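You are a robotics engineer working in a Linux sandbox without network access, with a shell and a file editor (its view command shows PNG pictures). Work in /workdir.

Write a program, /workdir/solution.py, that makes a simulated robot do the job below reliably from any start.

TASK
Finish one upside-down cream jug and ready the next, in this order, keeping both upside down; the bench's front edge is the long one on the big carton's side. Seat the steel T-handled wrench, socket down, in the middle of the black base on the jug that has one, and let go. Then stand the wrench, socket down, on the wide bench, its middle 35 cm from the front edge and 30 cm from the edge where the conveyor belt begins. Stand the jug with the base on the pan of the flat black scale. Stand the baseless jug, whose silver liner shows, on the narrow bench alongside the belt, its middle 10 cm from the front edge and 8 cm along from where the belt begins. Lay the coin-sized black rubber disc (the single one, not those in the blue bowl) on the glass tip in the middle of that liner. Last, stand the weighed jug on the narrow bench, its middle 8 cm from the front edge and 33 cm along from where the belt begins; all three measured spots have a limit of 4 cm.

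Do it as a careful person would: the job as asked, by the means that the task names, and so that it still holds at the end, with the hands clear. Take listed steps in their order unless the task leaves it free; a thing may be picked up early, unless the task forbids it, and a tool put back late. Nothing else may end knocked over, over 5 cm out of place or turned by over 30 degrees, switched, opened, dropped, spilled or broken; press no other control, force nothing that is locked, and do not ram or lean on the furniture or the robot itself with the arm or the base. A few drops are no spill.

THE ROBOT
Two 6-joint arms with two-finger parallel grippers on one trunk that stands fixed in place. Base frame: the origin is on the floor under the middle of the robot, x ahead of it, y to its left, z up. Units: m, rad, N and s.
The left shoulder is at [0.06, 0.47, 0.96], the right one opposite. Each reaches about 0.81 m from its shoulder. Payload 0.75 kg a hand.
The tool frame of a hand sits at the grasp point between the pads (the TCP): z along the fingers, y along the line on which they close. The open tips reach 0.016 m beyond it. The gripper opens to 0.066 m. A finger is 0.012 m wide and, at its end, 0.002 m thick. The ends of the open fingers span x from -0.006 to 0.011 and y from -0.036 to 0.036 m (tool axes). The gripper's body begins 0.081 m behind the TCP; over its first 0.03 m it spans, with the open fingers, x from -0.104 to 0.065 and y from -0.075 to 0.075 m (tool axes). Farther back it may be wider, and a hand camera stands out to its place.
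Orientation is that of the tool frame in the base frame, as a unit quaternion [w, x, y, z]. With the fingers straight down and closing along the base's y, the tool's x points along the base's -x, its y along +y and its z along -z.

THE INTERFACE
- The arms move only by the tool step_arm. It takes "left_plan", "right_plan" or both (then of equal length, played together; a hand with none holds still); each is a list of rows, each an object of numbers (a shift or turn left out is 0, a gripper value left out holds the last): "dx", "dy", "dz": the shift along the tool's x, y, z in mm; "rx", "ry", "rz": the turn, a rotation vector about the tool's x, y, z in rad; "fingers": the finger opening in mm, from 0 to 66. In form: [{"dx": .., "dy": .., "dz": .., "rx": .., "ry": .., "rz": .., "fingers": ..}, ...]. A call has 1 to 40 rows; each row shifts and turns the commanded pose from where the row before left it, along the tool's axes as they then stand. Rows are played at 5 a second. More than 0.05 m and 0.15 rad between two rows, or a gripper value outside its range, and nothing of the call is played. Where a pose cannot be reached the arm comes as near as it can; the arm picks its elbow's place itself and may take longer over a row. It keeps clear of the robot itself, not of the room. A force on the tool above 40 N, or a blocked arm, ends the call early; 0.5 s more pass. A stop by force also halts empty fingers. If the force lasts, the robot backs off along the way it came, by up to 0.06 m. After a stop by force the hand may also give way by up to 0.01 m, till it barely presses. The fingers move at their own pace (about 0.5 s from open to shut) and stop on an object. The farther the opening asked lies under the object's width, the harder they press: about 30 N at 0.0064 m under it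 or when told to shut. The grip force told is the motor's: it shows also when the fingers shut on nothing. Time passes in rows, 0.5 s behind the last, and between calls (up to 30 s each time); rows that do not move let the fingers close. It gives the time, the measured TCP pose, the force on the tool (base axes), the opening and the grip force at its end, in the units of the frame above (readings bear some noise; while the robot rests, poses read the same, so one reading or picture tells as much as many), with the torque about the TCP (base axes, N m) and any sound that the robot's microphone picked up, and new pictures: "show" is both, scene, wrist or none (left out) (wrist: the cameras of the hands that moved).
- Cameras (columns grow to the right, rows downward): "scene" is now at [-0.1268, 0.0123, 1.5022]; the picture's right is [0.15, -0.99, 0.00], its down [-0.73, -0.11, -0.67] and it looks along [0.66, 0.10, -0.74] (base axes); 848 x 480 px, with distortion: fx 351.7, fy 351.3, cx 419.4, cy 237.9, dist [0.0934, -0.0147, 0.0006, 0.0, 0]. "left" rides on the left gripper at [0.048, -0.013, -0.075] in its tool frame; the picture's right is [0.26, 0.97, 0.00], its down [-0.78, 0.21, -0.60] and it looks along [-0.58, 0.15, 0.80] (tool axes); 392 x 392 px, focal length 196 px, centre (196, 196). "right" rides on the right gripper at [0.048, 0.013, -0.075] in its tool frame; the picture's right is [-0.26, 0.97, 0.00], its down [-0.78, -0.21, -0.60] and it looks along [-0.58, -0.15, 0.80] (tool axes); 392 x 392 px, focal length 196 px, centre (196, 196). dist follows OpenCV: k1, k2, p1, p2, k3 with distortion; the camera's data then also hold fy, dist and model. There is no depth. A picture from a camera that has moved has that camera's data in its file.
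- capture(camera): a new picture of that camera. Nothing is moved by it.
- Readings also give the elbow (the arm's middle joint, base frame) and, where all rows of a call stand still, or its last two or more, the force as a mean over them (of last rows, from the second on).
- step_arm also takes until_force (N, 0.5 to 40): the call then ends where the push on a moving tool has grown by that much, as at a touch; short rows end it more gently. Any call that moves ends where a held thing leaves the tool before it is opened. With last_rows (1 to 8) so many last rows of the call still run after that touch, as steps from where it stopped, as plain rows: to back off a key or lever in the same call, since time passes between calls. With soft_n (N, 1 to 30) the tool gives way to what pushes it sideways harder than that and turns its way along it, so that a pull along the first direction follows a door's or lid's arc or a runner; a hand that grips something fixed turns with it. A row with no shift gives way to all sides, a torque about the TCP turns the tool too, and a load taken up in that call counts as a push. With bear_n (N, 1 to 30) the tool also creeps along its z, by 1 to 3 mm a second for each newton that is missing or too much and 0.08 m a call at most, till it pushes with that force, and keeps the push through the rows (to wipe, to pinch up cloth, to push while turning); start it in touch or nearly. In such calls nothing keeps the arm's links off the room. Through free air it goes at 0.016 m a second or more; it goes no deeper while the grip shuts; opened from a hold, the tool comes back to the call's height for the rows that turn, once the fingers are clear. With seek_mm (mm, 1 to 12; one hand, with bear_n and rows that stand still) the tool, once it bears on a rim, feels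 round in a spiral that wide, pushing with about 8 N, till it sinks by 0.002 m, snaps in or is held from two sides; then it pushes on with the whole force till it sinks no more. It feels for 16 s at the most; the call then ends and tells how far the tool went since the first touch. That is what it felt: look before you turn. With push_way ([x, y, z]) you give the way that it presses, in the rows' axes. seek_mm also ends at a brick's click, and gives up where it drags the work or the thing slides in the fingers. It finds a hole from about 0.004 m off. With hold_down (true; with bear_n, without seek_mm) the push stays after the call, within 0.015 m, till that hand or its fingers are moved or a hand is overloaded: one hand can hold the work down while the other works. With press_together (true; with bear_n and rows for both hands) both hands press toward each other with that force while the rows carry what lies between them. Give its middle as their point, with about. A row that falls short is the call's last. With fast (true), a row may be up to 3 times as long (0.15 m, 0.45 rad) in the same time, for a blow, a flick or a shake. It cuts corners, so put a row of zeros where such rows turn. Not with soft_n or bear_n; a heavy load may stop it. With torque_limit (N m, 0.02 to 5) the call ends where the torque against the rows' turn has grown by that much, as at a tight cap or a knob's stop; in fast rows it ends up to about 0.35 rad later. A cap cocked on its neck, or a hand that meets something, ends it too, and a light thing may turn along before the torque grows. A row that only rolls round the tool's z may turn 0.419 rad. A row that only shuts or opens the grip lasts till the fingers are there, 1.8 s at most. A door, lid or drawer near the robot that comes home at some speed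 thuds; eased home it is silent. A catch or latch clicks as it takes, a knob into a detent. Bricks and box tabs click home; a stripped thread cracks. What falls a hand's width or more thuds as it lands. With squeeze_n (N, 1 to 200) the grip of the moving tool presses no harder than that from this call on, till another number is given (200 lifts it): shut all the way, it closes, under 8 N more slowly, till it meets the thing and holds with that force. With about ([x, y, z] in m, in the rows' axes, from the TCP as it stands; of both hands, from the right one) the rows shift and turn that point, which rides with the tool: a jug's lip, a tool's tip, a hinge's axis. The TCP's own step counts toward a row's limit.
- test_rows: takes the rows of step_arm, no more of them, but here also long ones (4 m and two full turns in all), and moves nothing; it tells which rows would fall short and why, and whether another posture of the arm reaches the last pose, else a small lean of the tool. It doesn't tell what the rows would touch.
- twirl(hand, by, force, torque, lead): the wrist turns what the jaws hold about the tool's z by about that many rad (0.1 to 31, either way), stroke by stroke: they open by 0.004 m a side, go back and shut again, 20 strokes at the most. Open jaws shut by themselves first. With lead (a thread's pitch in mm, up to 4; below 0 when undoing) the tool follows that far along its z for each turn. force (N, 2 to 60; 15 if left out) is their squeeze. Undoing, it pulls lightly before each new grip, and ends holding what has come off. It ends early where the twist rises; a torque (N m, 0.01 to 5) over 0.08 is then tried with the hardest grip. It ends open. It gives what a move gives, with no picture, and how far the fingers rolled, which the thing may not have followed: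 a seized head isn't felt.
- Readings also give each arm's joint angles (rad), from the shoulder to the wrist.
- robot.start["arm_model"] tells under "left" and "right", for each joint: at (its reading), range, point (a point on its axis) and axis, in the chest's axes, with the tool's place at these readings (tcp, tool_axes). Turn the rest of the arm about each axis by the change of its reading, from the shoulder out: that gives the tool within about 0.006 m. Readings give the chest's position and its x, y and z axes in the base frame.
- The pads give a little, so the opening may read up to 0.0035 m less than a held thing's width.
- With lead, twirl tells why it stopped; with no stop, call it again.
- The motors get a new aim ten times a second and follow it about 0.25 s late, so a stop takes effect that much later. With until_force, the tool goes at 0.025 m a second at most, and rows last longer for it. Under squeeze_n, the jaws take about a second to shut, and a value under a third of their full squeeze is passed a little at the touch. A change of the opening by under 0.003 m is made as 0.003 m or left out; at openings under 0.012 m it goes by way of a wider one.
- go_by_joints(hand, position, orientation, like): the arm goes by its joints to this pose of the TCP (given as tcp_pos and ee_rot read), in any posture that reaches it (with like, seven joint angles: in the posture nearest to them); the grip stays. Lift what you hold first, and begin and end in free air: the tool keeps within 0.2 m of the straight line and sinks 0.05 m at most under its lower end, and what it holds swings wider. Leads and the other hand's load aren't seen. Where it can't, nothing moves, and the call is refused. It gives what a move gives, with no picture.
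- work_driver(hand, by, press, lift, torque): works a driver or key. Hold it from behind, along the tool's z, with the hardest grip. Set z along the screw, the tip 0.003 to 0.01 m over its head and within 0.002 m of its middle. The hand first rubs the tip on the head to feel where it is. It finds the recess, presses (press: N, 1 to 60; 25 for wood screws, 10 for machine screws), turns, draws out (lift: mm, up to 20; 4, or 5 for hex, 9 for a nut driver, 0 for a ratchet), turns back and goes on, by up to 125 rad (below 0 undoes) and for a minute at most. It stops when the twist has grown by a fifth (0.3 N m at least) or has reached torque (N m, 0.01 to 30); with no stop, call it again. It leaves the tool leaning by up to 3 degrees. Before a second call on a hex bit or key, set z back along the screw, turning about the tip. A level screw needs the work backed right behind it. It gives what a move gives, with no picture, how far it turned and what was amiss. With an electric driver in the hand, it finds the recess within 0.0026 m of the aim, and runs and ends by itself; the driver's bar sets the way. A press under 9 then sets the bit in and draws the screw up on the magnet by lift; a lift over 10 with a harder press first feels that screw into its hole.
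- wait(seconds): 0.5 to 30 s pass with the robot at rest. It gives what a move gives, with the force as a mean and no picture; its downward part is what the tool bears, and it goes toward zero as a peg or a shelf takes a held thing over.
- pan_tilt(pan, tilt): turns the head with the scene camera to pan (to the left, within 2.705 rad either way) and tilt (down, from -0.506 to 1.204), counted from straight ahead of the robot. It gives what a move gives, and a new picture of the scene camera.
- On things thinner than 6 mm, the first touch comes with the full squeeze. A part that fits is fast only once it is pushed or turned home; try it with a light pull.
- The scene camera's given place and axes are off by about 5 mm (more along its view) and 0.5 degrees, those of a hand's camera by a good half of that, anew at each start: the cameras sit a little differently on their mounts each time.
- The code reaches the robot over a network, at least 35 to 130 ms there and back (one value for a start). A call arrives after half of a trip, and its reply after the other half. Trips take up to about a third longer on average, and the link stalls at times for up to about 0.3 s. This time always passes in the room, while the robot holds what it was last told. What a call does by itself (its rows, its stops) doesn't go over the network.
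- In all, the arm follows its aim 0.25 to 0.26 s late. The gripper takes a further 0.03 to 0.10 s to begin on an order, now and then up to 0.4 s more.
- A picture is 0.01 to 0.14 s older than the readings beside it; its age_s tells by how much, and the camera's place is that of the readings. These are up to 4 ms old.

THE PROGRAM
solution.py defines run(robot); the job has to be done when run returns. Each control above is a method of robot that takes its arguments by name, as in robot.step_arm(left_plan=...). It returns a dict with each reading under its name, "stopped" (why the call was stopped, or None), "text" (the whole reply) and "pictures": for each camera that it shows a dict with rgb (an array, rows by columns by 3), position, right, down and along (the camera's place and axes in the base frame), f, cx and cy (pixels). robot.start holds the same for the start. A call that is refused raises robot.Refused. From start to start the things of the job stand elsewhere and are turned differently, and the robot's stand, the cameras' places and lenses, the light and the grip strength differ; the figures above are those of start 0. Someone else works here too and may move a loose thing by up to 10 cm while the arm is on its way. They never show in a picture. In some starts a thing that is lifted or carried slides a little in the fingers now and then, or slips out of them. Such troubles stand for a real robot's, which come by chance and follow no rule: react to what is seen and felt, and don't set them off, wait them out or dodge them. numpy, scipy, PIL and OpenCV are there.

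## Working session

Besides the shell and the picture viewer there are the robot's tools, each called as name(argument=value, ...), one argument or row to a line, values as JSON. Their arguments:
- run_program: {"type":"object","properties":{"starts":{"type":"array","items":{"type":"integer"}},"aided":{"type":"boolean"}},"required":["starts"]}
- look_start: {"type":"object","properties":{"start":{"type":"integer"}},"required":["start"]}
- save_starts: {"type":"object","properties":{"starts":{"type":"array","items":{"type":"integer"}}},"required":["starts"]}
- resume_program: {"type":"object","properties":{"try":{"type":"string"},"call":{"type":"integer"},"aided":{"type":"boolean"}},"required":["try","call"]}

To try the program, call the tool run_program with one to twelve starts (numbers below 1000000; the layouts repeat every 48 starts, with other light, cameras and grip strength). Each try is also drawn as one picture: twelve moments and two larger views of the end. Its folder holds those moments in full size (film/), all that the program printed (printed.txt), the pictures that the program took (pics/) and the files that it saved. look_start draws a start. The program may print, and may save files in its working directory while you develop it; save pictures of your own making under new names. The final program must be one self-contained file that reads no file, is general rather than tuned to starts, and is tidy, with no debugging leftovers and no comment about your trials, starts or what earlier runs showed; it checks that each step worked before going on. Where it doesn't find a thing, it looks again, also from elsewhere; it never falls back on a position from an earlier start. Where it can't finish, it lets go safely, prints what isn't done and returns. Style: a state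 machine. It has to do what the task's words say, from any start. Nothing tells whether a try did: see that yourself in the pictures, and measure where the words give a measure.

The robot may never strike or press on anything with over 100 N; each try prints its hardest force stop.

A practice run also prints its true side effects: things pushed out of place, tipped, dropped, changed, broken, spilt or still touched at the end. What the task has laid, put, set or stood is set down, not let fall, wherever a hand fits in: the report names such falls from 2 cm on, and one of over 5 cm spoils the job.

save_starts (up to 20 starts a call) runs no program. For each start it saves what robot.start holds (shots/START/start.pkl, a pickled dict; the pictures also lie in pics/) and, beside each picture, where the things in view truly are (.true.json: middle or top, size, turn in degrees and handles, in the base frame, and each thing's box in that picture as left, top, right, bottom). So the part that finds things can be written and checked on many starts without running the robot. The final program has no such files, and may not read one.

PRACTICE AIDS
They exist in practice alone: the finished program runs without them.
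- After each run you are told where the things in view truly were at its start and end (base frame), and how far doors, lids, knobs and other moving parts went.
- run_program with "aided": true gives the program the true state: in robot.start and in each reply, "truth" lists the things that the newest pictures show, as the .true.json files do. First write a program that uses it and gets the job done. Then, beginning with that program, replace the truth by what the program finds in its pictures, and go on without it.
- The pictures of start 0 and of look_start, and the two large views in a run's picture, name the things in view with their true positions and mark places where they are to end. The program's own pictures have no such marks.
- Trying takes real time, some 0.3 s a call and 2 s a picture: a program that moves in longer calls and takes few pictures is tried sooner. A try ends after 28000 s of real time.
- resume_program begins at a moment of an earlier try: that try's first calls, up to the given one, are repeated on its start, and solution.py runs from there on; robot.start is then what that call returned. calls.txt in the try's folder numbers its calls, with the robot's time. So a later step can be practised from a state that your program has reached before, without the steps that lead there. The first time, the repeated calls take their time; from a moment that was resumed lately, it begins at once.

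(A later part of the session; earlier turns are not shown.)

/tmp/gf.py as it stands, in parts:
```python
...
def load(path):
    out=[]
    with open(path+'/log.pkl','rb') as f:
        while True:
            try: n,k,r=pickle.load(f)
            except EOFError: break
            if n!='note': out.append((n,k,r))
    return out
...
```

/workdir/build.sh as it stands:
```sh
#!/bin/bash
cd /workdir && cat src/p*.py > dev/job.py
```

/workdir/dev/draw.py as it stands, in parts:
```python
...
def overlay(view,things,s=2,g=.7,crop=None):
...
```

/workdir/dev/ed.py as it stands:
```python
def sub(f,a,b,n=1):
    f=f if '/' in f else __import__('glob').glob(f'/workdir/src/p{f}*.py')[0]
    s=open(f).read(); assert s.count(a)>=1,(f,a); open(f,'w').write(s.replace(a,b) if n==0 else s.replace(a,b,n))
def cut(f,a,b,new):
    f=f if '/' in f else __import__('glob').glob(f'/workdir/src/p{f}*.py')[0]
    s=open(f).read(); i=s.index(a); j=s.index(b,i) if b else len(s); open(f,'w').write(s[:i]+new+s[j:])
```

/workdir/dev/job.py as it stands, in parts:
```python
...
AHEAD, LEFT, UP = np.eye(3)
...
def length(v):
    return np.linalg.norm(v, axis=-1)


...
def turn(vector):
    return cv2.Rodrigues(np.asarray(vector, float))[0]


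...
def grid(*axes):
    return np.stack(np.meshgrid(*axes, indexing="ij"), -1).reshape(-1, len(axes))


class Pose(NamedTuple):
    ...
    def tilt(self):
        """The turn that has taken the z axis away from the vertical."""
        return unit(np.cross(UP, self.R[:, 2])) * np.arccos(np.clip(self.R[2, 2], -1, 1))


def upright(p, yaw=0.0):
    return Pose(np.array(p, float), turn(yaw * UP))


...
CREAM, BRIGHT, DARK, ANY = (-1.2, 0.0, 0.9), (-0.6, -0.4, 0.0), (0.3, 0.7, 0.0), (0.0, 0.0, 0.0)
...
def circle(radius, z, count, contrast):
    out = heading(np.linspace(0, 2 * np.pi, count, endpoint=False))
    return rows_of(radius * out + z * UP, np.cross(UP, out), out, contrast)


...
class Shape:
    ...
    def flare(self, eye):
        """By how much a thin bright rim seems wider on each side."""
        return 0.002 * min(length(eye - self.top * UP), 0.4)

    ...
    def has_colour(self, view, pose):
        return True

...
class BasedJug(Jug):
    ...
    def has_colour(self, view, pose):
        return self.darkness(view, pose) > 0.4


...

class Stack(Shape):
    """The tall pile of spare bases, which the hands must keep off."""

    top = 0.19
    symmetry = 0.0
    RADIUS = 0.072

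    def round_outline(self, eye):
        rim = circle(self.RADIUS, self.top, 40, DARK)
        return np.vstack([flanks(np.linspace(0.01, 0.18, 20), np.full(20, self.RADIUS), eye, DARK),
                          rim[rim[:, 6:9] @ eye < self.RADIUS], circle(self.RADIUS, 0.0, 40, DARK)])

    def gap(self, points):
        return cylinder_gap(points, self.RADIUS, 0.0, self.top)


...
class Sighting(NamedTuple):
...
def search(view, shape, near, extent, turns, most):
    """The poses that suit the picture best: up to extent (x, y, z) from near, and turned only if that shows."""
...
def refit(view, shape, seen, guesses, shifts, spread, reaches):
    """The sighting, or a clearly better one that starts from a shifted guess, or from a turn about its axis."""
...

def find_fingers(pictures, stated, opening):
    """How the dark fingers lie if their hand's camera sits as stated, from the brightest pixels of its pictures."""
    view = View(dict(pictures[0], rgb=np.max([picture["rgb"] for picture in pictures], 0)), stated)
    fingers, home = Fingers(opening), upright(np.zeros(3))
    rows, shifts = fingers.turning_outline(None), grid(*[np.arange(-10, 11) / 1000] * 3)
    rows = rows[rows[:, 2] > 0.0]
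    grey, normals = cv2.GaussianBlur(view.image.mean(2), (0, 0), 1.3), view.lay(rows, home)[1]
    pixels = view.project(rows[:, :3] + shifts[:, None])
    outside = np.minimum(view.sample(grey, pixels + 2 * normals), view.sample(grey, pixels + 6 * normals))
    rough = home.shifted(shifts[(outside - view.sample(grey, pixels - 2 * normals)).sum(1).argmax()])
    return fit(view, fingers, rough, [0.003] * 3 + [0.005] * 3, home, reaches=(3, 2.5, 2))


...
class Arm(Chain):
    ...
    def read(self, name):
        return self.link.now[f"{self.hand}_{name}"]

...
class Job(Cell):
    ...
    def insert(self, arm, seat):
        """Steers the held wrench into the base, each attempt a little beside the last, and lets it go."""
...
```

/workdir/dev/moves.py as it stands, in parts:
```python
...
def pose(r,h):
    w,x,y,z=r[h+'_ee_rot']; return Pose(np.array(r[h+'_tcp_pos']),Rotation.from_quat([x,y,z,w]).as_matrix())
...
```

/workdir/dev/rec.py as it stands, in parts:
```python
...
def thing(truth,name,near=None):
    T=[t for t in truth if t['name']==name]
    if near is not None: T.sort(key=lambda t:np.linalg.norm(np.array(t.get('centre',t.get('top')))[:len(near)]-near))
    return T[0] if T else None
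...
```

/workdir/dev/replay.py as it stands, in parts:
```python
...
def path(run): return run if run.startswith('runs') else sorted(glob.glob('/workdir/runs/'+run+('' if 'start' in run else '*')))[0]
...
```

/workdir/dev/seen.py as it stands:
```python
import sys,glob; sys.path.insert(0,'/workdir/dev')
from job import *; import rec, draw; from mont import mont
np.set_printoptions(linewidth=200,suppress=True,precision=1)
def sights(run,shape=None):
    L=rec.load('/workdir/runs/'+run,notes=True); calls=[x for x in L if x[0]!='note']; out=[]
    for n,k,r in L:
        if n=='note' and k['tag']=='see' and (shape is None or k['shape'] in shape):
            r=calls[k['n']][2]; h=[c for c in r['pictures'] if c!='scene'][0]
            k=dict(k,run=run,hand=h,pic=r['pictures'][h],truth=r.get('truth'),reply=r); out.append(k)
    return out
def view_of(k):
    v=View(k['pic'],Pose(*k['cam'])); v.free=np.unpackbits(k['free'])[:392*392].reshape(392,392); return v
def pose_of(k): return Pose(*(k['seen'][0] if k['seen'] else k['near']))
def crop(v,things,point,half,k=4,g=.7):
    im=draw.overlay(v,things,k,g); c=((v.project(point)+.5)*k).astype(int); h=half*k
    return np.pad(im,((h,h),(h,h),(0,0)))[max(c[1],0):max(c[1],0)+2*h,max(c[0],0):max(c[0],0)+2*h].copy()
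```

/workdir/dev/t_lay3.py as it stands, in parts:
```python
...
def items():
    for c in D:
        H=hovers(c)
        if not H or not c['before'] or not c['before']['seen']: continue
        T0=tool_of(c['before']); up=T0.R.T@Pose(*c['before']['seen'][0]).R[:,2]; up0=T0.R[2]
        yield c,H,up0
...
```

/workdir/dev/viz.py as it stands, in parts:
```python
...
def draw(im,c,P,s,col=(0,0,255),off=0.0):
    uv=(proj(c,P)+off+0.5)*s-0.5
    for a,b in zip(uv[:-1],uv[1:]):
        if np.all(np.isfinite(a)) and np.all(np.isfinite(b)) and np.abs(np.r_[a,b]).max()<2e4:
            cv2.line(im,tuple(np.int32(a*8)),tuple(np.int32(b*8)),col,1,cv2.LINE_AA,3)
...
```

View /workdir/view/a.png

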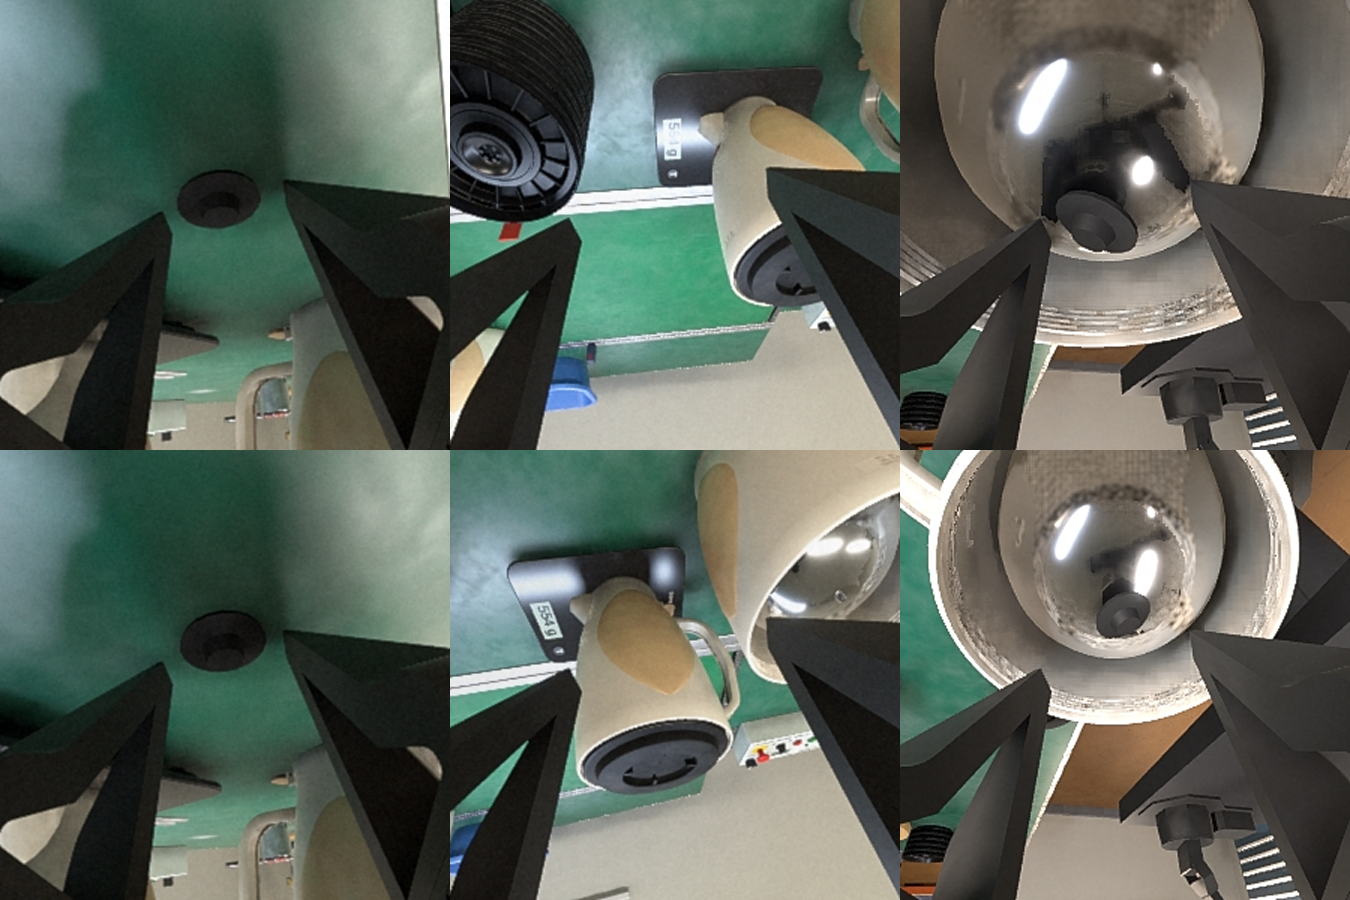

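```bash
cd /workdir && ./py - <<'E'
import sys; sys.path.insert(0,'dev')
import cv2,glob,numpy as np,os,rec
ims=[]
for run,ns in (('054_start165',(247,251)),('042_start108',range(257,264))):
    L=rec.load('runs/'+run); c=0
    for n in ns:
        for h,p in L[n][2]['pictures'].items():
            if h!='scene' and c<2: ims.append(p['rgb'][...,::-1]); c+=1; print(run,n,h,[ (t['centre'],t['tilt'],t['foot_top_z']) for t in L[n][2].get('truth',[]) if 'rubber' in t['name']])
ims+=[cv2.imread('runs/050_start33/pics/203_left.png')]
x=[f for f in sorted(glob.glob('runs/050_start33/pics/*.png')) if int(os.path.basename(f)[:3])>221 and 'scene' not in f]
print([os.path.basename(f) for f in x][:14])
ims+=[cv2.imread('runs/050_start33/pics/201_scene.png')[180:400,330:550]]
ims=[cv2.resize(i[10:310,46:346] if i.shape[0]>300 else i,(450,450),interpolation=cv2.INTER_CUBIC) for i in ims]
cv2.imwrite('view/a.png',np.vstack([np.hstack(ims[0::2]),np.hstack(ims[1::2])]))
E
```

```text
054_start165 247 right [([0.327, -0.053, 0.936], 54, [0.919, 0.953])]
054_start165 251 right [([0.327, -0.053, 0.936], 54, [0.919, 0.953])]
042_start108 258 right [([0.398, -0.116, 0.929], 143, [0.913, 0.944])]
042_start108 262 right [([0.398, -0.116, 0.929], 143, [0.913, 0.944])]
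['224_left.png', '227_left.png', '231_left.png', '235_left.png', '241_right.png', '243_right.png', '245_right.png', '248_left.png', '250_left.png', '255_left.png', '259_left.png', '265_right.png', '267_right.png', '273_right.png']
```

View /workdir/view/a.png

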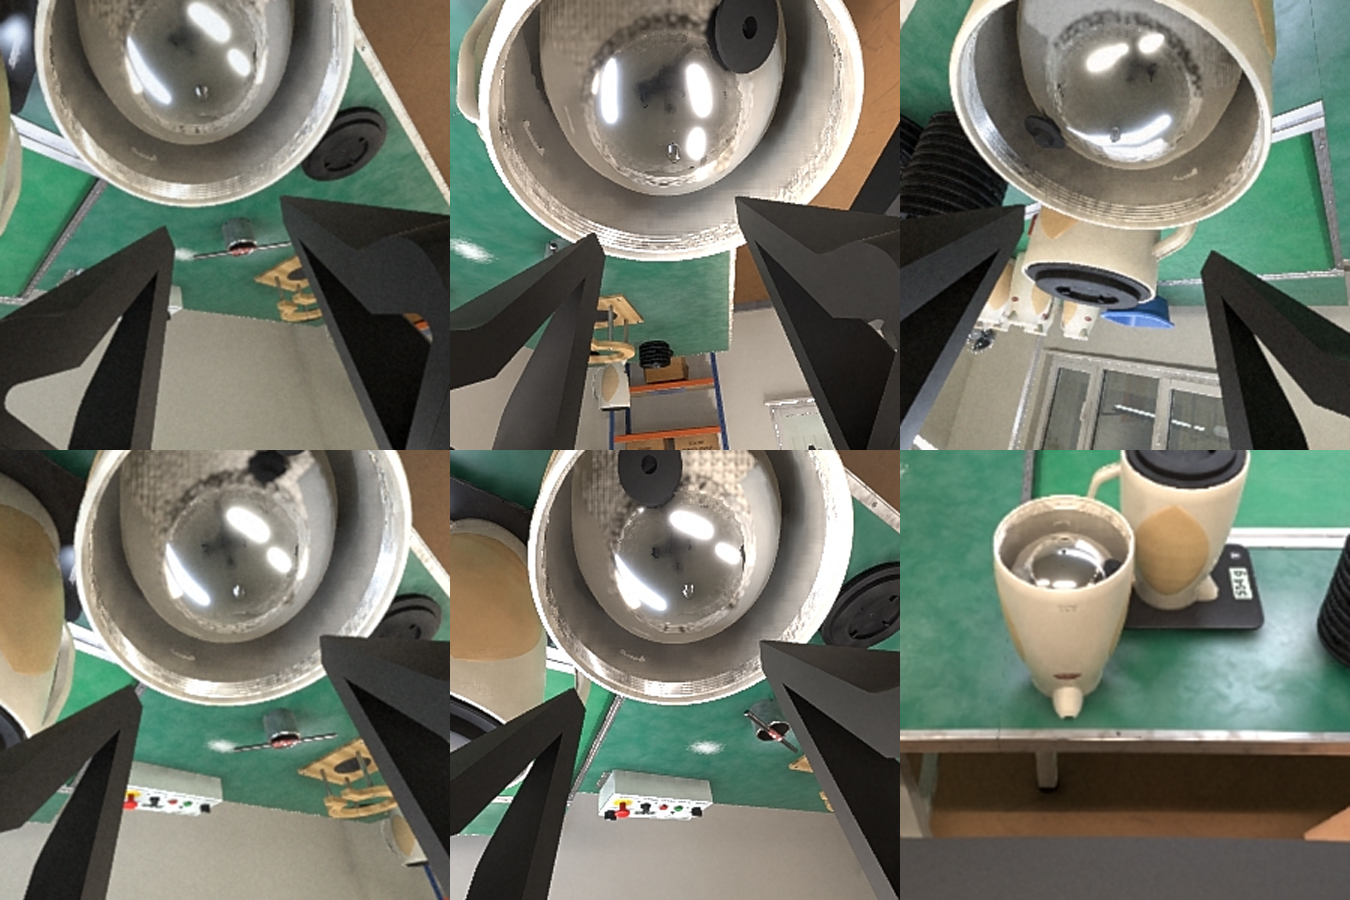

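```bash
cd /workdir; n=0; for f in runs/03[6-9]*/out.txt runs/04*/out.txt runs/05[1-5]*/out.txt; do n=$((n+1)); ./py - "$f" <<'E'
import sys,re
t=open(sys.argv[1]).read()
done='The job is done' in t
S=[l for l in t.split('\n') if l.startswith('#') and ' t=' in l and 'socket' in l]
w=[int(m[1]) for l in S for m in [re.search(r'socket w \[.*?\] y-?\d+ t(\d+)',l)] if m]
j=[int(x) for l in S for x in re.findall(r'(?:based va|baseless) \[.*?\] y-?\d+ t(\d+)',l)]
d=[int(m[1]) for l in S for m in [re.search(r'rubber t \[.*?\] y-?\d+ t(\d+)',l)] if m]
slip=t.count('held thing left')//2
if not done or max(w+[0])>40 or max(j+[0])>30 or max(d+[0])>45: print(sys.argv[1][5:-8],'done' if done else 'NOT',f'slips {slip} wrench {max(w+[0])} jug {max(j+[0])} disc {max(d+[0])}', (re.findall(r'Not done: ([^;.]*)',t)+[''])[0])
E
done; echo total $n
```

```text
036_start19 NOT slips 1 wrench 10 jug 0 disc 15 laying the disc on the glass tip
039_start50 NOT slips 1 wrench 0 jug 0 disc 147 laying the disc on the glass tip
039_start61 NOT slips 1 wrench 0 jug 0 disc 0 standing the wrench on the wide bench
040_start50 NOT slips 1 wrench 0 jug 0 disc 0 standing the wrench on the wide bench
040_start55 NOT slips 1 wrench 90 jug 0 disc 0 standing the wrench on the wide bench
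041_start50 NOT slips 1 wrench 0 jug 0 disc 0 standing the wrench on the wide bench
042_start108 NOT slips 0 wrench 0 jug 0 disc 143 laying the disc on the glass tip
042_start56 NOT slips 1 wrench 0 jug 0 disc 0 laying the disc on the glass tip
042_start61 NOT slips 1 wrench 0 jug 55 disc 0 standing the jug with the base on the scale
047_start56 NOT slips 0 wrench 0 jug 0 disc 145 laying the disc on the glass tip
048_start56 NOT slips 0 wrench 0 jug 0 disc 178 laying the disc on the glass tip
051_start34 NOT slips 0 wrench 0 jug 0 disc 0 standing the wrench on the wide bench
054_start153 NOT slips 1 wrench 0 jug 0 disc 180 laying the disc on the glass tip
054_start165 NOT slips 3 wrench 0 jug 0 disc 54 laying the disc on the glass tip
054_start168 NOT slips 1 wrench 90 jug 0 disc 0 standing the wrench on the wide bench
054_start172 NOT slips 1 wrench 0 jug 0 disc 0 seating the wrench in the base
055_start172 NOT slips 1 wrench 0 jug 0 disc 0 seating the wrench in the base
total 87
```

```bash
cd /workdir && for r in 039_start50 047_start56 048_start56 042_start108 036_start19 042_start56; do echo $r; grep '^#.* lay_disc' runs/$r/out.txt | sed 's/ t=.*baseless/ baseless/' | awk '{k=$0; sub(/^#[0-9]+/,"",k); if(k!=l) print; l=k}' | cut -c1-140; grep 'STOP' runs/$r/out.txt | cut -c1-120; done; sed -n '/^def fit/,/^def find_resting/p' src/p2_vision.py
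```

```text
039_start50
#194 lay_disc baseless [461. -33. 841.] y-16 t0 z0.72; rubber t [ 430. -210.  724.] y-90 t0 z0.72
#210 lay_disc baseless [461. -33. 841.] y-16 t0 z0.72; rubber t [515. -29. 729.] y-65 t147 z0.716
#228 lay_disc baseless [461. -33. 841.] y-16 t0 z0.72
  #210 STOP stretch 0.485 the right arm was stopped: stopped in row 32 (right hand): the held thing left the tool; the c
047_start56
#2 lay_disc baseless [375. -78. 841.] y-178 t0 z0.72; rubber t [ 387. -151. 1114.] y-88 t9 z1.107
#25 lay_disc baseless [375. -78. 841.] y-178 t0 z0.72; rubber t [ 394. -128.  929.] y83 t145 z0.917
#90 lay_disc baseless [381. -74. 841.] y-173 t0 z0.72; rubber t [ 404. -122.  929.] y91 t144 z0.916
#148 lay_disc baseless [387. -61. 841.] y-172 t0 z0.72; rubber t [ 410. -108.  929.] y95 t144 z0.915
  #87 STOP stretch 0.469 the right arm was stopped: stopped in row 1 (right hand): the force on the tool passed its limi
  #145 STOP stretch 0.476 the right arm was stopped: stopped in row 8 (right hand): the force on the tool passed its lim
048_start56
#2 lay_disc baseless [375. -78. 841.] y-178 t0 z0.72; rubber t [ 387. -151. 1114.] y-88 t9 z1.107
#25 lay_disc baseless [375. -78. 841.] y-178 t0 z0.72; rubber t [ 398. -136.  926.] y50 t178 z0.922
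042_start108
#148 lay_disc baseless [459. -82. 841.] y-3 t0 z0.72; rubber t [ 430. -260.  724.] y-90 t0 z0.72
#218 lay_disc baseless [459. -82. 841.] y-3 t0 z0.72; rubber t [438. -78. 953.] y-85 t25 z0.941
#235 lay_disc baseless [459. -82. 841.] y-3 t0 z0.72; rubber t [431. -80. 953.] y-92 t24 z0.942
#257 lay_disc baseless [458. -82. 841.] y-5 t0 z0.72; rubber t [ 398. -116.  929.] y-13 t143 z0.913
  #67 STOP stretch 0.582 the left arm was stopped: stopped in row 23 (left hand): the force on the tool passed its limit
036_start19
#252 lay_disc baseless [469. -23. 841.] y5 t0 z0.72; rubber t [ 430. -210.  724.] y-90 t0 z0.72
#273 lay_disc baseless [469. -23. 841.] y5 t0 z0.72; rubber t [425. -46. 944.] y-118 t15 z0.936
  #270 STOP stretch 0.537 the right arm was stopped: stopped in row 14 (right hand): the held thing left the tool; the c
042_start56
#148 lay_disc baseless [375. -78. 841.] y-178 t0 z0.72; rubber t [ 380. -260.  724.] y-90 t0 z0.72
#164 lay_disc baseless [375. -78. 841.] y-178 t0 z0.72; rubber t [ 359. -152.  724.] y113 t0 z0.72
  #164 STOP stretch 0.512 the right arm was stopped: stopped in row 33 (right hand): the held thing left the tool; the c
def fit(view, shape, pose, spread, expected=None, reaches=(6, 4, 2.5, 2, 1.5)):
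    """Moves the pose till the outline lies on the picture's edges.

    spread: how far it may lie from the expected pose, as shifts of the shape's top and as turns."""
    expected, spread, top = expected or pose, np.array(spread, float), shape.top * UP
    for reach in reaches:
        rows = shape.outline(pose.local(view.pose.p))
        pixels, normals = view.lay(rows, pose)
        offsets, trust = view.edges(pixels, normals, rows[:, 9:], reach)
        targets = pixels + normals * offsets[:, None]
        for _ in range(3):
            points, pivot = pose.put(rows[:, :3]), pose.put(top)
            pixels = view.project(points)
            miss = ((targets - pixels) * normals).sum(1)
            pull = np.stack([((view.project(points + 1e-5 * e) - pixels) * normals).sum(1) * 1e5 for e in np.eye(3)], 1)
            J = np.hstack([pull, np.cross(points - pivot, pull)]) * spread
            weight = trust / (1 + (miss / max(0.5, reach / 4)) ** 2)
            off = np.r_[pivot - expected.put(top), turn_of(pose.R @ expected.R.T)] / spread
            step = spread * np.linalg.solve(J.T @ (J * weight[:, None]) + np.eye(6), J.T @ (weight * miss) - off)
            pose = pose.turned(step[3:], pivot).shifted(step[:3])
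    count = int(((trust > 0.5) & (np.abs(miss) < 0.9)).sum())
    return Sighting(pose, count / max(view.sees(pixels).sum(), 1), count)


def search(view, shape, near, extent, turns, most):
    """The poses that suit the picture best: up to extent (x, y, z) from near, and turned only if that shows."""
    step = max(2.5 * length(near.put(shape.top * UP) - view.pose.p) / view.focal[0], min(extent[0], 0.04) / 18)
    tiles = np.ceil(np.array(extent[:2]) / 0.04).astype(int)
    half = np.r_[extent[:2] / tiles, extent[2]]
    counts = (half / [step, step, 2 * step] + 0.5).astype(int)
    shifts = grid(*[np.arange(-n, n + 1) * h / max(n, 1) for h, n in zip(half, counts)])
    rough = []
    for middle in grid(*[h * np.arange(1 - n, n, 2) for h, n in zip(half, (*tiles, 1))]):
        pose = near.shifted(middle)
        scores = view.match(shape.outline(pose.local(view.pose.p), turning_part=False), pose, shifts)
        rough.append((scores.max(), pose, scores))
    found, is_round = [], len(shape.round_outline(AHEAD + UP)) > 0
    for best, pose, scores in sorted(rough, key=lambda tile: -tile[0])[:2 * most if is_round else None]:
        good = np.argsort(-scores)[:12 if is_round else None]
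        for angle in turns:
            turned = pose @ upright(np.zeros(3), angle)
            rows = shape.outline(turned.local(view.pose.p), round_part=False)
            total = scores[good] + view.match(rows, turned, shifts[good])
            found.append((total.max() - 20 * min(abs(angle), 0.12), turned.shifted(shifts[good[total.argmax()]])))
    poses = []
    for pose in leading(found, None):
        if len(poses) < most and all(length(pose.p - other.p) > 3 * step or abs(wrap(pose.yaw() - other.yaw())) > 0.5
                                     for other in poses):
            poses.append(pose)
    return poses


def find(view, shape, near, extent, spread, swing=0.12, most=3, sway=0.0):
    """The best sighting up to extent from near, turned by up to swing and tilted by up to sway; or None."""
    swing, found = min(swing, shape.symmetry / 2), []
    turns = np.linspace(-swing, swing, 2 * int(swing / (0.04 if swing < 0.5 else 0.09)) + 1)
    for tilt in grid([0, -sway, sway], [0, -sway, sway], [0])[:9 if sway else 1]:
        for pose in search(view, shape, near.turned(tilt, near.put(shape.top * UP)), np.array(extent), turns, most):
            seen = fit(view, shape, pose, spread, Pose(np.r_[pose.p[:2], near.p[2]], pose.R))
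            if (seen.share >= shape.least_share and seen.count >= shape.least_count
                    and (extent[0] < 0.02 or shape.has_colour(view, seen.pose))):
                found.append(seen)
        if any(seen.share > 0.8 for seen in found):
            break
    return max(found, key=Sighting.merit, default=None)


def refit(view, shape, seen, guesses, shifts, spread, reaches):
    """The sighting, or a clearly better one that starts from a shifted guess, or from a turn about its axis."""
    tried = []
    for pose in guesses:
        scores = view.match(shape.outline(pose.local(view.pose.p), turning_part=False), pose, shifts)
        tried.append((scores.max(), pose.shifted(shifts[scores.argmax()])))
    seen = seen.or_better(*[fit(view, shape, pose, spread, reaches=reaches) for pose in leading(tried, 8)])
    spun = [seen.pose @ upright(np.zeros(3), by) for by in np.linspace(-0.24, 0.24, 8)] if shape.symmetry else []
    return seen.or_better(seen, *[fit(view, shape, pose, spread, reaches=(3, 2, 1.5)) for pose in spun])


def find_held(view, shape, tool, last):
    """The best sighting of a thing that may have slid or swung between the pads since its last pose."""
    is_disc = isinstance(shape, Disc)
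    spread = [0.0015] * 3 + [0.03] * 3 if is_disc else [0.004] * 3 + [0.06, 0.06, 0.015]
    unmoved, best = fit(view, shape, last, [1e-6] * 6, reaches=(1.5,)), fit(view, shape, last, spread)
    if best.share < 0.8:
        shifts = grid(np.linspace(-1, 1, 21), [-0.13, 0, 0.13], np.linspace(-0.4, 1, 12)) * shape.slide @ tool.R.T
        level = unit(np.cross(tool.R[:, 1], UP))
        guesses = [last.turned(by * tool.R[:, 1] + roll * level, last.p if is_disc else tool.p)
                   for by, roll in grid(shape.swings, np.linspace(-0.12, 0.12, 5))]
        best = refit(view, shape, best, guesses, shifts, spread, (3, 2, 1.5) if is_disc else (6, 4, 2.5, 2, 1.5))
    return unmoved.or_better(best)


def find_resting(view, shape, seat):
```

```bash
cd /workdir && sed -n '1,/^def fit/p' src/p2_vision.py; sed -n '/^class Shape/,/^class Jug/p' src/p1_shapes.py | head -60
```

```text
# ---------------------------------------------------------------- seeing

def camera_of(picture):
    u, _, vt = np.linalg.svd(np.array([picture["right"], picture["down"], picture["along"]], float).T)
    return Pose(np.array(picture["position"], float), u @ vt)


class View:
    """A picture with its camera, whose axes are the picture's right, its down and the line of sight."""

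    def __init__(self, picture, pose=None):
        self.pose = pose or camera_of(picture)
        self.focal = np.array([picture["f"], picture.get("fy", picture["f"])], float)
        self.centre = np.array([picture["cx"], picture["cy"]], float) - 0.5
        self.distortion = np.array(picture.get("dist", np.zeros(5)), float)
        self.rgb = picture["rgb"]
        self.image = np.log(cv2.GaussianBlur(picture["rgb"].astype(np.float32), (0, 0), 0.7) + 12)
        soft = cv2.GaussianBlur(self.image, (0, 0), 1.1)
        self.slopes = [cv2.Sobel(soft, cv2.CV_32F, *way, scale=0.125) for way in ((1, 0), (0, 1))]
        self.free = np.pad(np.ones(np.subtract(self.image.shape[:2], 6), np.uint8), 3)

    def project(self, points):
        q = self.pose.local(points)
        depth = np.maximum(q[..., 2], 1e-3)
        x, y = q[..., 0] / depth, q[..., 1] / depth
        if self.distortion.any():
            k1, k2, p1, p2, k3 = self.distortion
            r2 = np.minimum(x * x + y * y, 3.0)
            g = 1 + r2 * (k1 + r2 * (k2 + r2 * k3))
            x, y = x * g + 2 * p1 * x * y + p2 * (r2 + 2 * x * x), y * g + p1 * (r2 + 2 * y * y) + 2 * p2 * x * y
        return np.stack([x, y], -1) * self.focal + self.centre

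    def sample(self, image, pixels):
        flat = np.clip(pixels, -1e4, 1e4).astype(np.float32).reshape(-1, 2)
        side = int(np.sqrt(len(flat))) + 1
        sheet = np.pad(flat, ((0, side * side - len(flat)), (0, 0))).reshape(side, side, 2)
        values = cv2.remap(image, sheet, None, cv2.INTER_LINEAR).reshape((-1,) + image.shape[2:])
        return values[:len(flat)].reshape(pixels.shape[:-1] + image.shape[2:])

    def sees(self, pixels):
        return self.sample(self.free, pixels) > 0

    def colours(self, points):
        """Logarithms of red, green and blue at those of the points that are in view."""
        pixels = self.project(points)
        return self.sample(self.image, pixels)[self.sees(pixels)]

    def colour(self, points):
        values = self.colours(points)
        return np.median(values, 0) if len(values) else np.full(3, np.nan)

    def hide(self, points):
        """Takes the hull of the points out of the part of the picture that is looked at."""
        points = points[self.pose.local(points)[:, 2] > 0.004]
        if len(points) > 2:
            hull = cv2.convexHull(np.clip(self.project(points), -3000, 3000).round().astype(np.int32))
            cv2.fillPoly(self.free, [hull], 0)
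            cv2.polylines(self.free, [hull], True, 0, 4)

    def without(self, *things):
        """This view less what the given (shape, pose) pairs cover."""
        view = copy(self)
        view.free = self.free.copy()
        for shape, pose in things:
            for points in shape.hulls(pose.local(self.pose.p)):
                view.hide(pose.put(points))
        return view

    def lay(self, rows, pose):
        """Pixels of an outline, and its outward normals in the picture."""
        points = pose.put(rows[:, :3])
        pixels = self.project(points)
        along = self.project(points + 1e-4 * rows[:, 3:6] @ pose.R.T) - pixels
        outward = self.project(points + 1e-4 * rows[:, 6:9] @ pose.R.T) - pixels
        normals = unit(along[:, ::-1] * [1, -1])
        return pixels, normals * np.where((normals * outward).sum(1) < 0, -1, 1)[:, None]

    def match(self, rows, pose, shifts):
        """For each shift of the pose, a score for the outline's points lying on slopes of their kind."""
        normals = self.lay(rows, pose)[1]
        pixels = self.project(pose.put(rows[:, :3]) + shifts[:, None])
        right, down = (self.sample(slope, pixels) for slope in self.slopes)
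        across = step_of(right * normals[:, :1] + down * normals[:, 1:], rows[:, 9:])
        along = step_of(right * normals[:, 1:] - down * normals[:, :1], rows[:, 9:])
        return ((np.clip((across - np.abs(along)) / 0.04, -0.3, 1) - 0.25) * self.sees(pixels)).sum(1)

    def edges(self, pixels, normals, contrast, reach):
        """How far along each normal the best edge of its kind lies, and how much it is to be trusted."""
        steps = np.arange(-reach - 1, reach + 1.01, 0.5)
        at = pixels[:, None] + normals[:, None] * steps[:, None]
        values, seen = self.sample(self.image, at), self.sees(at)
        slope = step_of(values[:, 2:] - values[:, :-2], contrast[:, None]) * (seen[:, 2:] & seen[:, :-2])
        before, here, after, offsets = slope[:, :-2], slope[:, 1:-1], slope[:, 2:], steps[2:-2]
        peaks = np.where((here >= after) & (here > before) & seen[:, 4:] & seen[:, :-4], np.maximum(here, 0), 0)
        best = np.argmax(np.sqrt(peaks) * (1 - 0.5 * (offsets / reach) ** 2), 1)
        a, b, c, peak = (part[np.arange(len(pixels)), best] for part in (before, here, after, peaks))
        between = np.clip(0.25 * (a - c) / np.minimum(a - 2 * b + c, -1e-6), -0.5, 0.5)
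        return offsets[best] + between, np.clip(peak / 0.04 - 0.5, 0, 1) * self.sees(pixels)


def step_of(change, contrast):
    """The size of a change of colour, counted with its sign where a kind of contrast is expected."""
    signed, size = np.einsum("...i,...i", change, contrast), np.sqrt(np.einsum("...i,...i", change, change))
    return np.where(contrast.any(-1), signed, 0.5 * size)


class Sighting(NamedTuple):
    pose: Pose
    share: float    # of the outline in view that lies on edges
    count: int      # points of the outline that lie on edges

    def merit(self):
        """Points on edges count for a sighting, the other points in view against it."""
        return self.count * (1.6 - 0.6 / max(self.share, 0.01))

    def or_better(self, *others):
        """This sighting, unless one of the others is clearly better."""
        best = max(others, key=Sighting.merit)
        return best if best.merit() > self.merit() + max(0.08 * self.merit(), 2) else self


def leading(scored, count):
    return [item for _, item in sorted(scored, key=lambda pair: -pair[0])[:count]]


def fit(view, shape, pose, spread, expected=None, reaches=(6, 4, 2.5, 2, 1.5)):
class Shape:
    """A thing in its own frame: the origin is under its axis, on what it stands on."""

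    top = 0.0                  # height of the part that is seen best
    symmetry = 2 * np.pi       # the turn after which it looks the same
    middle = np.zeros(3)       # the point that is put on a measured spot
    least_share = 0.45         # of its outline in view that must lie on edges of the picture
    least_count = 35           # of such points
    held_share = 0.58          # the same share, when it is seen in the fingers
    swings = np.linspace(-0.3, 0.3, 11)    # by which it may turn between the pads
    slide = 0.015              # by which it may shift there

    def flare(self, eye):
        """By how much a thin bright rim seems wider on each side."""
        return 0.002 * min(length(eye - self.top * UP), 0.4)

    def dense(self, count, eye):
        """The number of points on a line: more of them from close by, where only a part is in view."""
        return int(count * np.clip(0.3 / length(eye - self.top * UP), 1, 2.5))

    def round_outline(self, eye):
        return NO_OUTLINE

    def turning_outline(self, eye):
        return NO_OUTLINE

    def hulls(self, eye):
        """Sets of points whose hulls together cover it."""
        return [self.round_outline(eye)[:, :3], self.turning_outline(eye)[:, :3]]

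    def gap(self, points):
        """Distance to the surface, below zero inside."""
        return np.ones(points.shape[:-1])

    def room(self, points):
        """The same, for keeping clear of it."""
        return self.gap(points)

    def has_colour(self, view, pose):
        return True

    def gripped(self, width, across):
        """Its shape between fingers that close along across."""
        return self

    def in_seat(self):
        """Its shape as it looks on its jug."""
        return self

    def leans(self):
        """Poses in its seat's frame, upright or leaning, near which it may lie if it has just missed its seat."""
        return [Pose(np.zeros(3), turn(lean * heading(toward)))
                for lean, toward in [(0.0, 0.0), *grid(self.leanings, np.arange(12) * np.pi / 6)]]

    def strays(self):
        """The same if it has come down farther off."""
        return [pose.shifted(by) for pose in self.leans() for by in grid(*[[-0.014, 0.014]] * 2, [0.004])]

    def rested(self, pose, eye):
        """A pose in its seat's frame, slid along the line of sight onto what it lies on."""
```

```bash
cd /workdir && diff <(sed -n '/^class Cell/,$p' runs/048_start56/job.py) <(sed -n '/^class Cell/,$p' runs/049_start97/job.py) | head -70; grep -v ' S \|by_joints' runs/048_start56/out.txt | sed 's/socket w.*baseless/baseless/' | cut -c1-170 | sed -n '1,45p'
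```

```text
140c140
<         raise Trouble(f"the {name} is not to be found")
---
>         raise Lost(f"the {name} is not to be found")
494a495
>                 tries[state] += 2 * isinstance(trouble, Lost)
#2 lay_disc t=341.0 baseless [375. -78. 841.] y-178 t0 z0.72; rubber t [ 387. -151. 1114.] y-88 t9 z1.107
  #3 find H BaselessJug 0.71/102 [398.2 -72.5 722.8] yaw -178.2 tilt [0.5 0.1] d [ 0.1  0.  -0.5]
  #3 rest H Disc 0.56/18 [403.9 -80.3 952.8] yaw -4.0 tilt [-24.   13.5] d [ 5.7 -4.8  6.8]
  #7 find H BaselessJug 0.90/147 [395.8 -68.9 722.1] yaw 174.9 tilt [1.5 0.4] d [-1.5  0.1 -0.7]
  #7 rest H Disc 0.41/29 [397.9 -63.6 947.9] yaw -1.5 tilt [-26.6   1.5] d [ 0.  14.8  3.3]
  #2-7 is_seated False true [ -2.  -58.9 -21. ] t178 dyaw 3.0 cpu 2.3
  #13 find H Disc NONE near [ 514.9 -296.3  721.4] 
  #15 find H Disc NONE near [ 498.2 -116.   721.4] 
  #17 find H Disc NONE near [ 491.7 -475.9  721.4] 
  #20 find H Disc NONE near [552.4 102.6 717. ] 
  #22 find H Disc NONE near [606.4 321.7 717. ] 
Trouble while laying the disc on the glass tip: the disc is not to be found.
#22 let_go t=384.3 
#25 lay_disc t=389.2 baseless [375. -78. 841.] y-178 t0 z0.72; rubber t [ 398. -136.  926.] y50 t178 z0.922
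  #26 find H BaselessJug NONE near [397.9 -77.6 717.1] 
  #30 find H BaselessJug 0.87/153 [404.5 -77.  721.8] yaw -173.8 tilt [ 0.1 -1. ] d [ 2.7 -0.4  0.4]
  #30 rest H Disc 0.87/20 [ 397.8 -134.4  925.5] yaw 178.6 tilt [ 33.9 -10.1] d [ -1.6 -58.1 -19.6]
  #25-30 is_seated False true [ -2.  -58.9 -21. ] t178 dyaw 3.0 cpu 1.5
  #36 find H Disc NONE near [ 516.2 -296.9  721.7] 
  #38 find H Disc NONE near [ 499.4 -116.5  721.7] 
  #40 find H Disc NONE near [ 492.9 -476.5  721.7] 
  #43 find H Disc NONE near [552.4 102.6 717. ] 
  #45 find H Disc NONE near [606.4 321.7 717. ] 
Trouble while laying the disc on the glass tip: the disc is not to be found.
#45 let_go t=429.8 
#48 lay_disc t=434.7 baseless [375. -78. 841.] y-178 t0 z0.72; rubber t [ 398. -136.  926.] y50 t178 z0.922
  #49 find H BaselessJug NONE near [397.9 -77.3 717.1] 
  #53 find H BaselessJug 0.96/158 [391.3 -69.7 721.5] yaw 174.9 tilt [1.2 1. ] d [-3.4  2.1 -0.4]
  #53 rest H Disc 0.39/26 [387.8 -89.2 950.1] yaw -175.1 tilt [13.9 24.2] d [ -8.6 -13.3   5.8]
  #48-53 is_seated False true [ -2.  -58.9 -21. ] t178 dyaw 3.0 cpu 1.5
  #59 find H Disc NONE near [ 514.4 -296.6  721. ] 
  #61 find H Disc NONE near [ 497.6 -116.2  721. ] 
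  #63 find H Disc NONE near [ 491.1 -476.2  721. ] 
  #66 find H Disc NONE near [552.4 102.6 717. ] 
  #68 find H Disc NONE near [606.4 321.7 717. ] 
Trouble while laying the disc on the glass tip: the disc is not to be found.
#68 let_go t=475.9 
#71 lay_disc t=480.8 baseless [375. -78. 841.] y-178 t0 z0.72; rubber t [ 398. -136.  926.] y50 t178 z0.922
  #72 find H BaselessJug NONE near [398.  -76.7 717.1] 
  #76 find H BaselessJug 0.90/152 [402.6 -76.1 721.8] yaw 174.8 tilt [ 0.3 -0.8] d [ 2.4 -0.1  0.7]
  #76 rest H Disc 0.41/29 [399.1 -67.2 949.4] yaw -178.2 tilt [-27.5  -0.8] d [ 0.7 11.4  4.5]
  #71-76 is_seated False true [ -2.  -58.9 -21. ] t178 dyaw 3.0 cpu 1.6
  #82 find H Disc NONE near [ 515.7 -297.   721.6] 
  #84 find H Disc NONE near [ 499.  -116.7  721.6] 
  #86 find H Disc NONE near [ 492.4 -476.6  721.6] 
```

```bash
cd /workdir && sed -n '/^class Fingers/,$p' src/p1_shapes.py | head -40; sed -n '/    def rise/,/    def inch/p' src/p3_arm.py | head -50; sed -n '/    def relax/,/^$/p' src/p3_arm.py
```

```text
class Fingers(Shape):
    """In the tool's frame. The y of a point on a finger is counted from its pad."""

    EDGES = np.array([[[0.0, -0.2, 18.1], [-20.7, 5.5, -37.5]],
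                      [[7.9, 0.8, 17.9], [12.2, 10.4, -3.5]],
                      [[5.8, 0.2, 15.6], [2.2, 0.1, 15.4]]]) / 1000
    BLADE = np.array([[8, -0.5, 16], [0, -0.5, 16], [8, 2.5, 16], [0, 2.5, 16], [15.5, 17, -18], [13, 2, -18],
                      [-25, 6, -48], [-25, 30, -48], [15, 25, -40], [15, 4, -40]]) / 1000
    KNUCKLE = np.array([[x, y, z] for x, z in ((-22, -50), (-22, -70), (20, -32), (27, -42), (27, -70))
                        for y in (4, 60)]) / 1000

    def __init__(self, opening):
        self.opening = opening

    def both(self, points):
        return [(points + self.opening / 2 * LEFT) * [1, side, 1] for side in (1, -1)]

    def turning_outline(self, eye):
        return np.vstack([segment(*edge, out, count, DARK) for edges, side in zip(self.both(self.EDGES), (1, -1))
                          for edge, out, count in zip(edges, (-side * LEFT, side * LEFT + UP, UP), (30, 16, 6))])

    def hulls(self, eye):
        return self.both(self.BLADE) + self.both(self.KNUCKLE)
    def rise(self, height):
        """Lifts the tool; where the shoulder is too weak for that, by the elbow."""
        q = self.joints()
        shift = self.links(q - [0, 0, height / FOREARM, 0, 0, 0])[1] - self.links(q)[1]
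        lifted, upper = (self.solve(self.tool().shifted(by), q) for by in (shift, height * UP))
        is_steep = shift[2] > 0.9 * length(shift)
        if self.is_overdrawn(q) and (is_steep or self.wrist_reach(q) > LIFTING_REACH) and margin(lifted) > 0.01:
            self.follow(self.swung(q, lifted, 0.05))
        elif abs(q[4]) < 0.5 and upper is not None and margin(upper) < 0.01:    # the wrist cannot keep it level
            self.follow(self.swung(q, np.r_[upper[:3], q[3:]], 0.05))
        else:
            self.move(self.tool().shifted(height * UP), speed=0.05)
        if self.is_taxed(self.joints()):
            self.relax()

    def inch(self, shift, lip=-1.0):
    def relax(self):
        """Puts the command in the middle of the dead bands, so that the arm stays put when the fingers move."""
        q = self.joints()
        self.send([self.forward(q - self.friction(q)[0])])
```

```bash
cd /workdir && cat > /tmp/e5.py <<'E'
from ed import *
sub('1','''class Stack(Shape):''','''class WedgedDisc(Disc):
    """Low on the liner's dome or between that and the wall, either way up."""

    NEAREST = 0.038            # to the jug's axis
    POSES = [(0.04, -0.008, 0.5), (0.051, -0.013, 0.65), (0.058, -0.015, 0.0), (0.06, -0.012, -0.5),
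             (0.062, -0.008, -0.95)]    # from the axis, over the dome's top, and the slope outward

    def round_outline(self, eye):
        return circle(self.RADIUS - self.flare(eye), 0.0, 40, DARK)

    def strays(self):
        return [upright(np.zeros(3), yaw) @ Pose(np.array([radius, 0.0, height]), turn(slope * LEFT))
                for yaw in np.linspace(-np.pi, np.pi, 40, endpoint=False) for radius, height, slope in self.POSES]


class Stack(Shape):''')
sub('2','''def find_fingers(''','''def find_wedged(view, seat):
    """The sighting of the disc where it has slid far from its seat toward the jug's wall, or None."""
    shape, spread, reaches = WedgedDisc(), [0.003, 0.003, 0.002, 0.2, 0.2, 0.01], (3, 2.5, 2, 1.5)
    shifts, guesses = grid(*[np.linspace(-0.005, 0.005, 7)] * 2, [0.0]), [seat @ pose for pose in shape.strays()]
    seen = refit(view, shape, Sighting(seat, 0.0, 0), guesses, shifts, spread, reaches)
    return seen if seen.share > 0.7 and seen.count > 22 and shape.has_colour(view, seen.pose) else None


def find_fingers(''')
E
PYTHONPATH=dev python3 /tmp/e5.py && ./build.sh && cat > /tmp/wd.py <<'E'
import sys,os; sys.path.insert(0,'/workdir/dev')
from seen import *
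import pickle
from multiprocessing import Pool
def job_(run):
    out=[]
    try: S=sights(run,['Disc'])
    except Exception as e: return out
    for k in S:
        if k['how']!='rest': continue
        t=rec.thing(k['truth'] or [],'rubber tip guard')
        out.append(dict(run=run,n=k['n'],pic=k['pic'],cam=k['cam'],free=k['free'],near=k['near'],t=t))
    return out
if __name__=='__main__':
    runs=['047_start56','048_start56','042_start108','054_start165']+[os.path.basename(r) for r in sorted(glob.glob('runs/049_*')+glob.glob('runs/054_start1[0467]*'))]
    with Pool(4) as p: R=sum(p.map(job_,list(dict.fromkeys(runs))),[])
    pickle.dump(R,open('/tmp/wd.pkl','wb')); print(len(R))
E
nproc; time ./py /tmp/wd.py; cat > /tmp/wd2.py <<'E'
import sys; sys.path.insert(0,'/workdir/dev')
from seen import *
import pickle,time
R=pickle.load(open('/tmp/wd.pkl','rb')); ims=[]
for k in R:
    v=view_of(k); seat=Pose(*k['near']); sh=WedgedDisc(); t0=time.time()
    s=refit(v,sh,Sighting(seat,0.,0),[seat@p for p in sh.strays()],grid(*[np.linspace(-.005,.005,7)]*2,[0.]),[.003,.003,.002,.2,.2,.01],(3,2.5,2,1.5))
    d=s.pose.p-seat.p; T=k['t'] and (np.array(k['t']['centre'])-seat.p)*1000
    ok=find_wedged(v,seat) is not None
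    if ok or s.share>.6 or (k['t'] and length(T[:2])>35) or not k['t']:
        print(k['run'],k['n'],'OK' if ok else '--',f'{s.share:.2f}/{s.count}',sh.has_colour(v,s.pose),d*1000,np.degrees(length(s.pose.tilt())).round(),'true',T,k['t'] and k['t']['tilt'],f'{time.time()-t0:.1f}s')
        im=cv2.resize(draw.overlay(v,[(sh,s.pose)],2)[:560,110:670],(280,280)); cv2.putText(im,f"{k['run'][:3]} {k['n']} {ok}",(2,270),0,.6,(0,255,255),2); ims.append(im)
ims=ims[:20]+[np.zeros_like(ims[0])]*(20-len(ims[:20]))
cv2.imwrite('view/a.png',np.vstack([np.hstack(ims[i:i+5]) for i in (0,5,10,15)]))
E
./py /tmp/wd2.py
```

```text
2
64
047_start56 3 -- 0.65/22 False [-31.9 -50.3  -8. ] 50.0 true [-11.9 -76.3 168.5] 9 0.5s
047_start56 7 OK 0.75/30 True [ -7.3 -48.3 -13.2] 31.0 true [ -3.6 -50.7 -15.7] 145 0.6s
047_start56 30 -- 0.86/19 True [ -5.6 -49.3 -13.1] 34.0 true [ -4.9 -50.4 -15.8] 145 0.5s
047_start56 53 OK 0.78/31 True [ -8.5 -49.5 -13.5] 32.0 true [ -3.1 -51.6 -15. ] 145 0.5s
047_start56 76 OK 0.78/31 True [ -5.7 -50.5 -12.8] 27.0 true [ -4.  -50.3 -15.5] 145 0.5s
047_start56 91 OK 0.82/33 True [ -3.  -51.4 -13.2] 38.0 true [ -4.7 -51.9 -18. ] 144 0.5s
047_start56 95 -- 0.85/17 True [ -4.7 -49.3 -13.3] 35.0 true [ -1.9 -50.2 -15.5] 144 0.5s
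047_start56 135 OK 0.78/31 True [ -3.3 -50.3 -12.9] 34.0 true [  1.1 -51.1 -15. ] 144 0.5s
047_start56 149 OK 0.82/33 True [ -2.1 -51.3 -13.4] 35.0 true [ -2.4 -50.2 -16.5] 144 0.5s
047_start56 153 OK 0.78/31 True [  0.2 -48.5 -12.6] 36.0 true [ -0.4 -49.7 -15. ] 144 0.5s
047_start56 176 -- 0.92/22 True [  0.8 -49.7 -12.5] 31.0 true [ -0.1 -48.8 -14.8] 144 0.5s
048_start56 3 -- 0.59/20 False [-52.2  30.1 -12.4] 40.0 true [-11.7 -76.3 168.3] 9 0.5s
048_start56 7 -- 0.75/30 False [ -4.1 -55.3 -15.1] 4.0 true [  0.1 -58.5 -18.4] 178 0.5s
048_start56 30 -- 0.89/17 False [ -2.2 -55.3 -11.7] 30.0 true [ -1.  -58.6 -18.8] 178 0.5s
048_start56 53 OK 0.95/38 True [ -4.8 -56.6 -15.7] 5.0 true [  0.7 -59.5 -18. ] 178 0.6s
048_start56 76 OK 0.75/30 True [ -2.2 -57.4 -12.6] 20.0 true [ -0.3 -58.3 -18.6] 178 0.5s
048_start56 99 -- 0.56/19 False [-47.8  25.3 -12.9] 43.0 true [ -0.8 -58.5 -18.8] 178 0.5s
048_start56 122 OK 0.90/36 True [ -5.2 -56.1 -15.2] 4.0 true [  0.8 -59.5 -18.1] 178 0.5s
048_start56 187 OK 0.75/30 True [ -1.8 -57.6 -12.6] 20.0 true [ -0.1 -58.6 -18.6] 178 0.5s
048_start56 230 -- 0.81/17 True [ -2.3 -55.1 -11.5] 31.0 true [ -1.  -58.3 -18.6] 178 0.5s
048_start56 264 OK 0.93/37 True [ -4.9 -56.3 -14.9] 4.0 true [  0.7 -59.8 -18.1] 178 0.6s
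042_start108 258 -- 0.71/22 True [-35.3 -39.3 -13.1] 34.0 true [-32.8 -32.5  -8.9] 143 0.5s
042_start108 262 OK 0.97/28 True [-29.7 -38.6 -12.8] 26.0 true [-34.6 -32.9 -13. ] 143 0.6s
042_start108 285 -- 0.95/21 True [-35.5 -39.9 -14.2] 7.0 true [-35.2 -32.4 -11.9] 143 0.5s
042_start108 308 OK 0.85/34 True [-26.9 -40.3 -13.1] 36.0 true [-35.5 -34.1 -14.5] 143 0.5s
042_start108 331 -- 0.96/22 True [-34.6 -40.9 -14.3] 2.0 true [-35.  -33.2 -12.7] 143 0.5s
042_start108 354 -- 0.91/20 True [-34.8 -41.  -14.6] 4.0 true [-34.1 -35.6 -10.1] 143 0.5s
042_start108 377 OK 0.82/33 True [-28.5 -39.1 -13.4] 36.0 true [-37.6 -34.  -14.6] 143 0.5s
042_start108 400 -- 0.90/19 True [-34.2 -39.6 -14.8] 2.0 true [-35.6 -32.8 -13. ] 143 0.6s
042_start108 423 -- 1.00/21 True [-35.7 -40.9 -14.7] 5.0 true [-34.8 -35.6 -10.5] 143 0.5s
042_start108 446 OK 0.85/34 True [-27.3 -39.2 -12.5] 34.0 true [-36.2 -34.7 -12.8] 143 0.6s
042_start108 469 -- 0.86/18 True [-35.4 -38.7 -14.8] 1.0 true [-35.4 -33.  -12.9] 143 0.6s
042_start108 492 -- 1.00/22 True [-36.7 -39.6 -14.9] 3.0 true [-35.1 -35.7 -10.4] 143 0.5s
054_start165 247 -- 0.56/19 False [-46.4  32.7 -12.9] 39.0 true [-60.5 -11.1   2. ] 54 0.5s
054_start165 251 -- 0.47/16 False [-18.9  47.7 -12.7] 45.0 true [-63.4 -11.6  -2.1] 54 0.5s
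054_start165 307 -- 0.50/18 True [-53.8  -2.4 -13.1] 44.0 true [-61.6 -11.6   3.2] 54 0.5s
054_start165 330 -- 0.50/17 True [-49.7 -26.9  -7.9] 54.0 true [-64.3 -13.4  -1.3] 54 0.5s
054_start165 353 -- 0.47/16 False [18.3 38.  -7.4] 30.0 true None None 0.5s
049_start123 273 -- 0.68/23 False [-41.8  20.7  -7.9] 38.0 true [-2.1  2.3  4.8] 0 0.5s
054_start166 258 -- 0.62/21 False [-52.4  14.  -12.6] 45.0 true [ 0.7 -3.5  7.2] 0 0.5s
054_start169 201 -- 0.68/15 False [-18.6  49.9 -12.6] 43.0 true [ 2.7 -0.8  2.8] 0 0.5s
real	0m9.885s
user	0m17.033s
sys	0m1.057s
```

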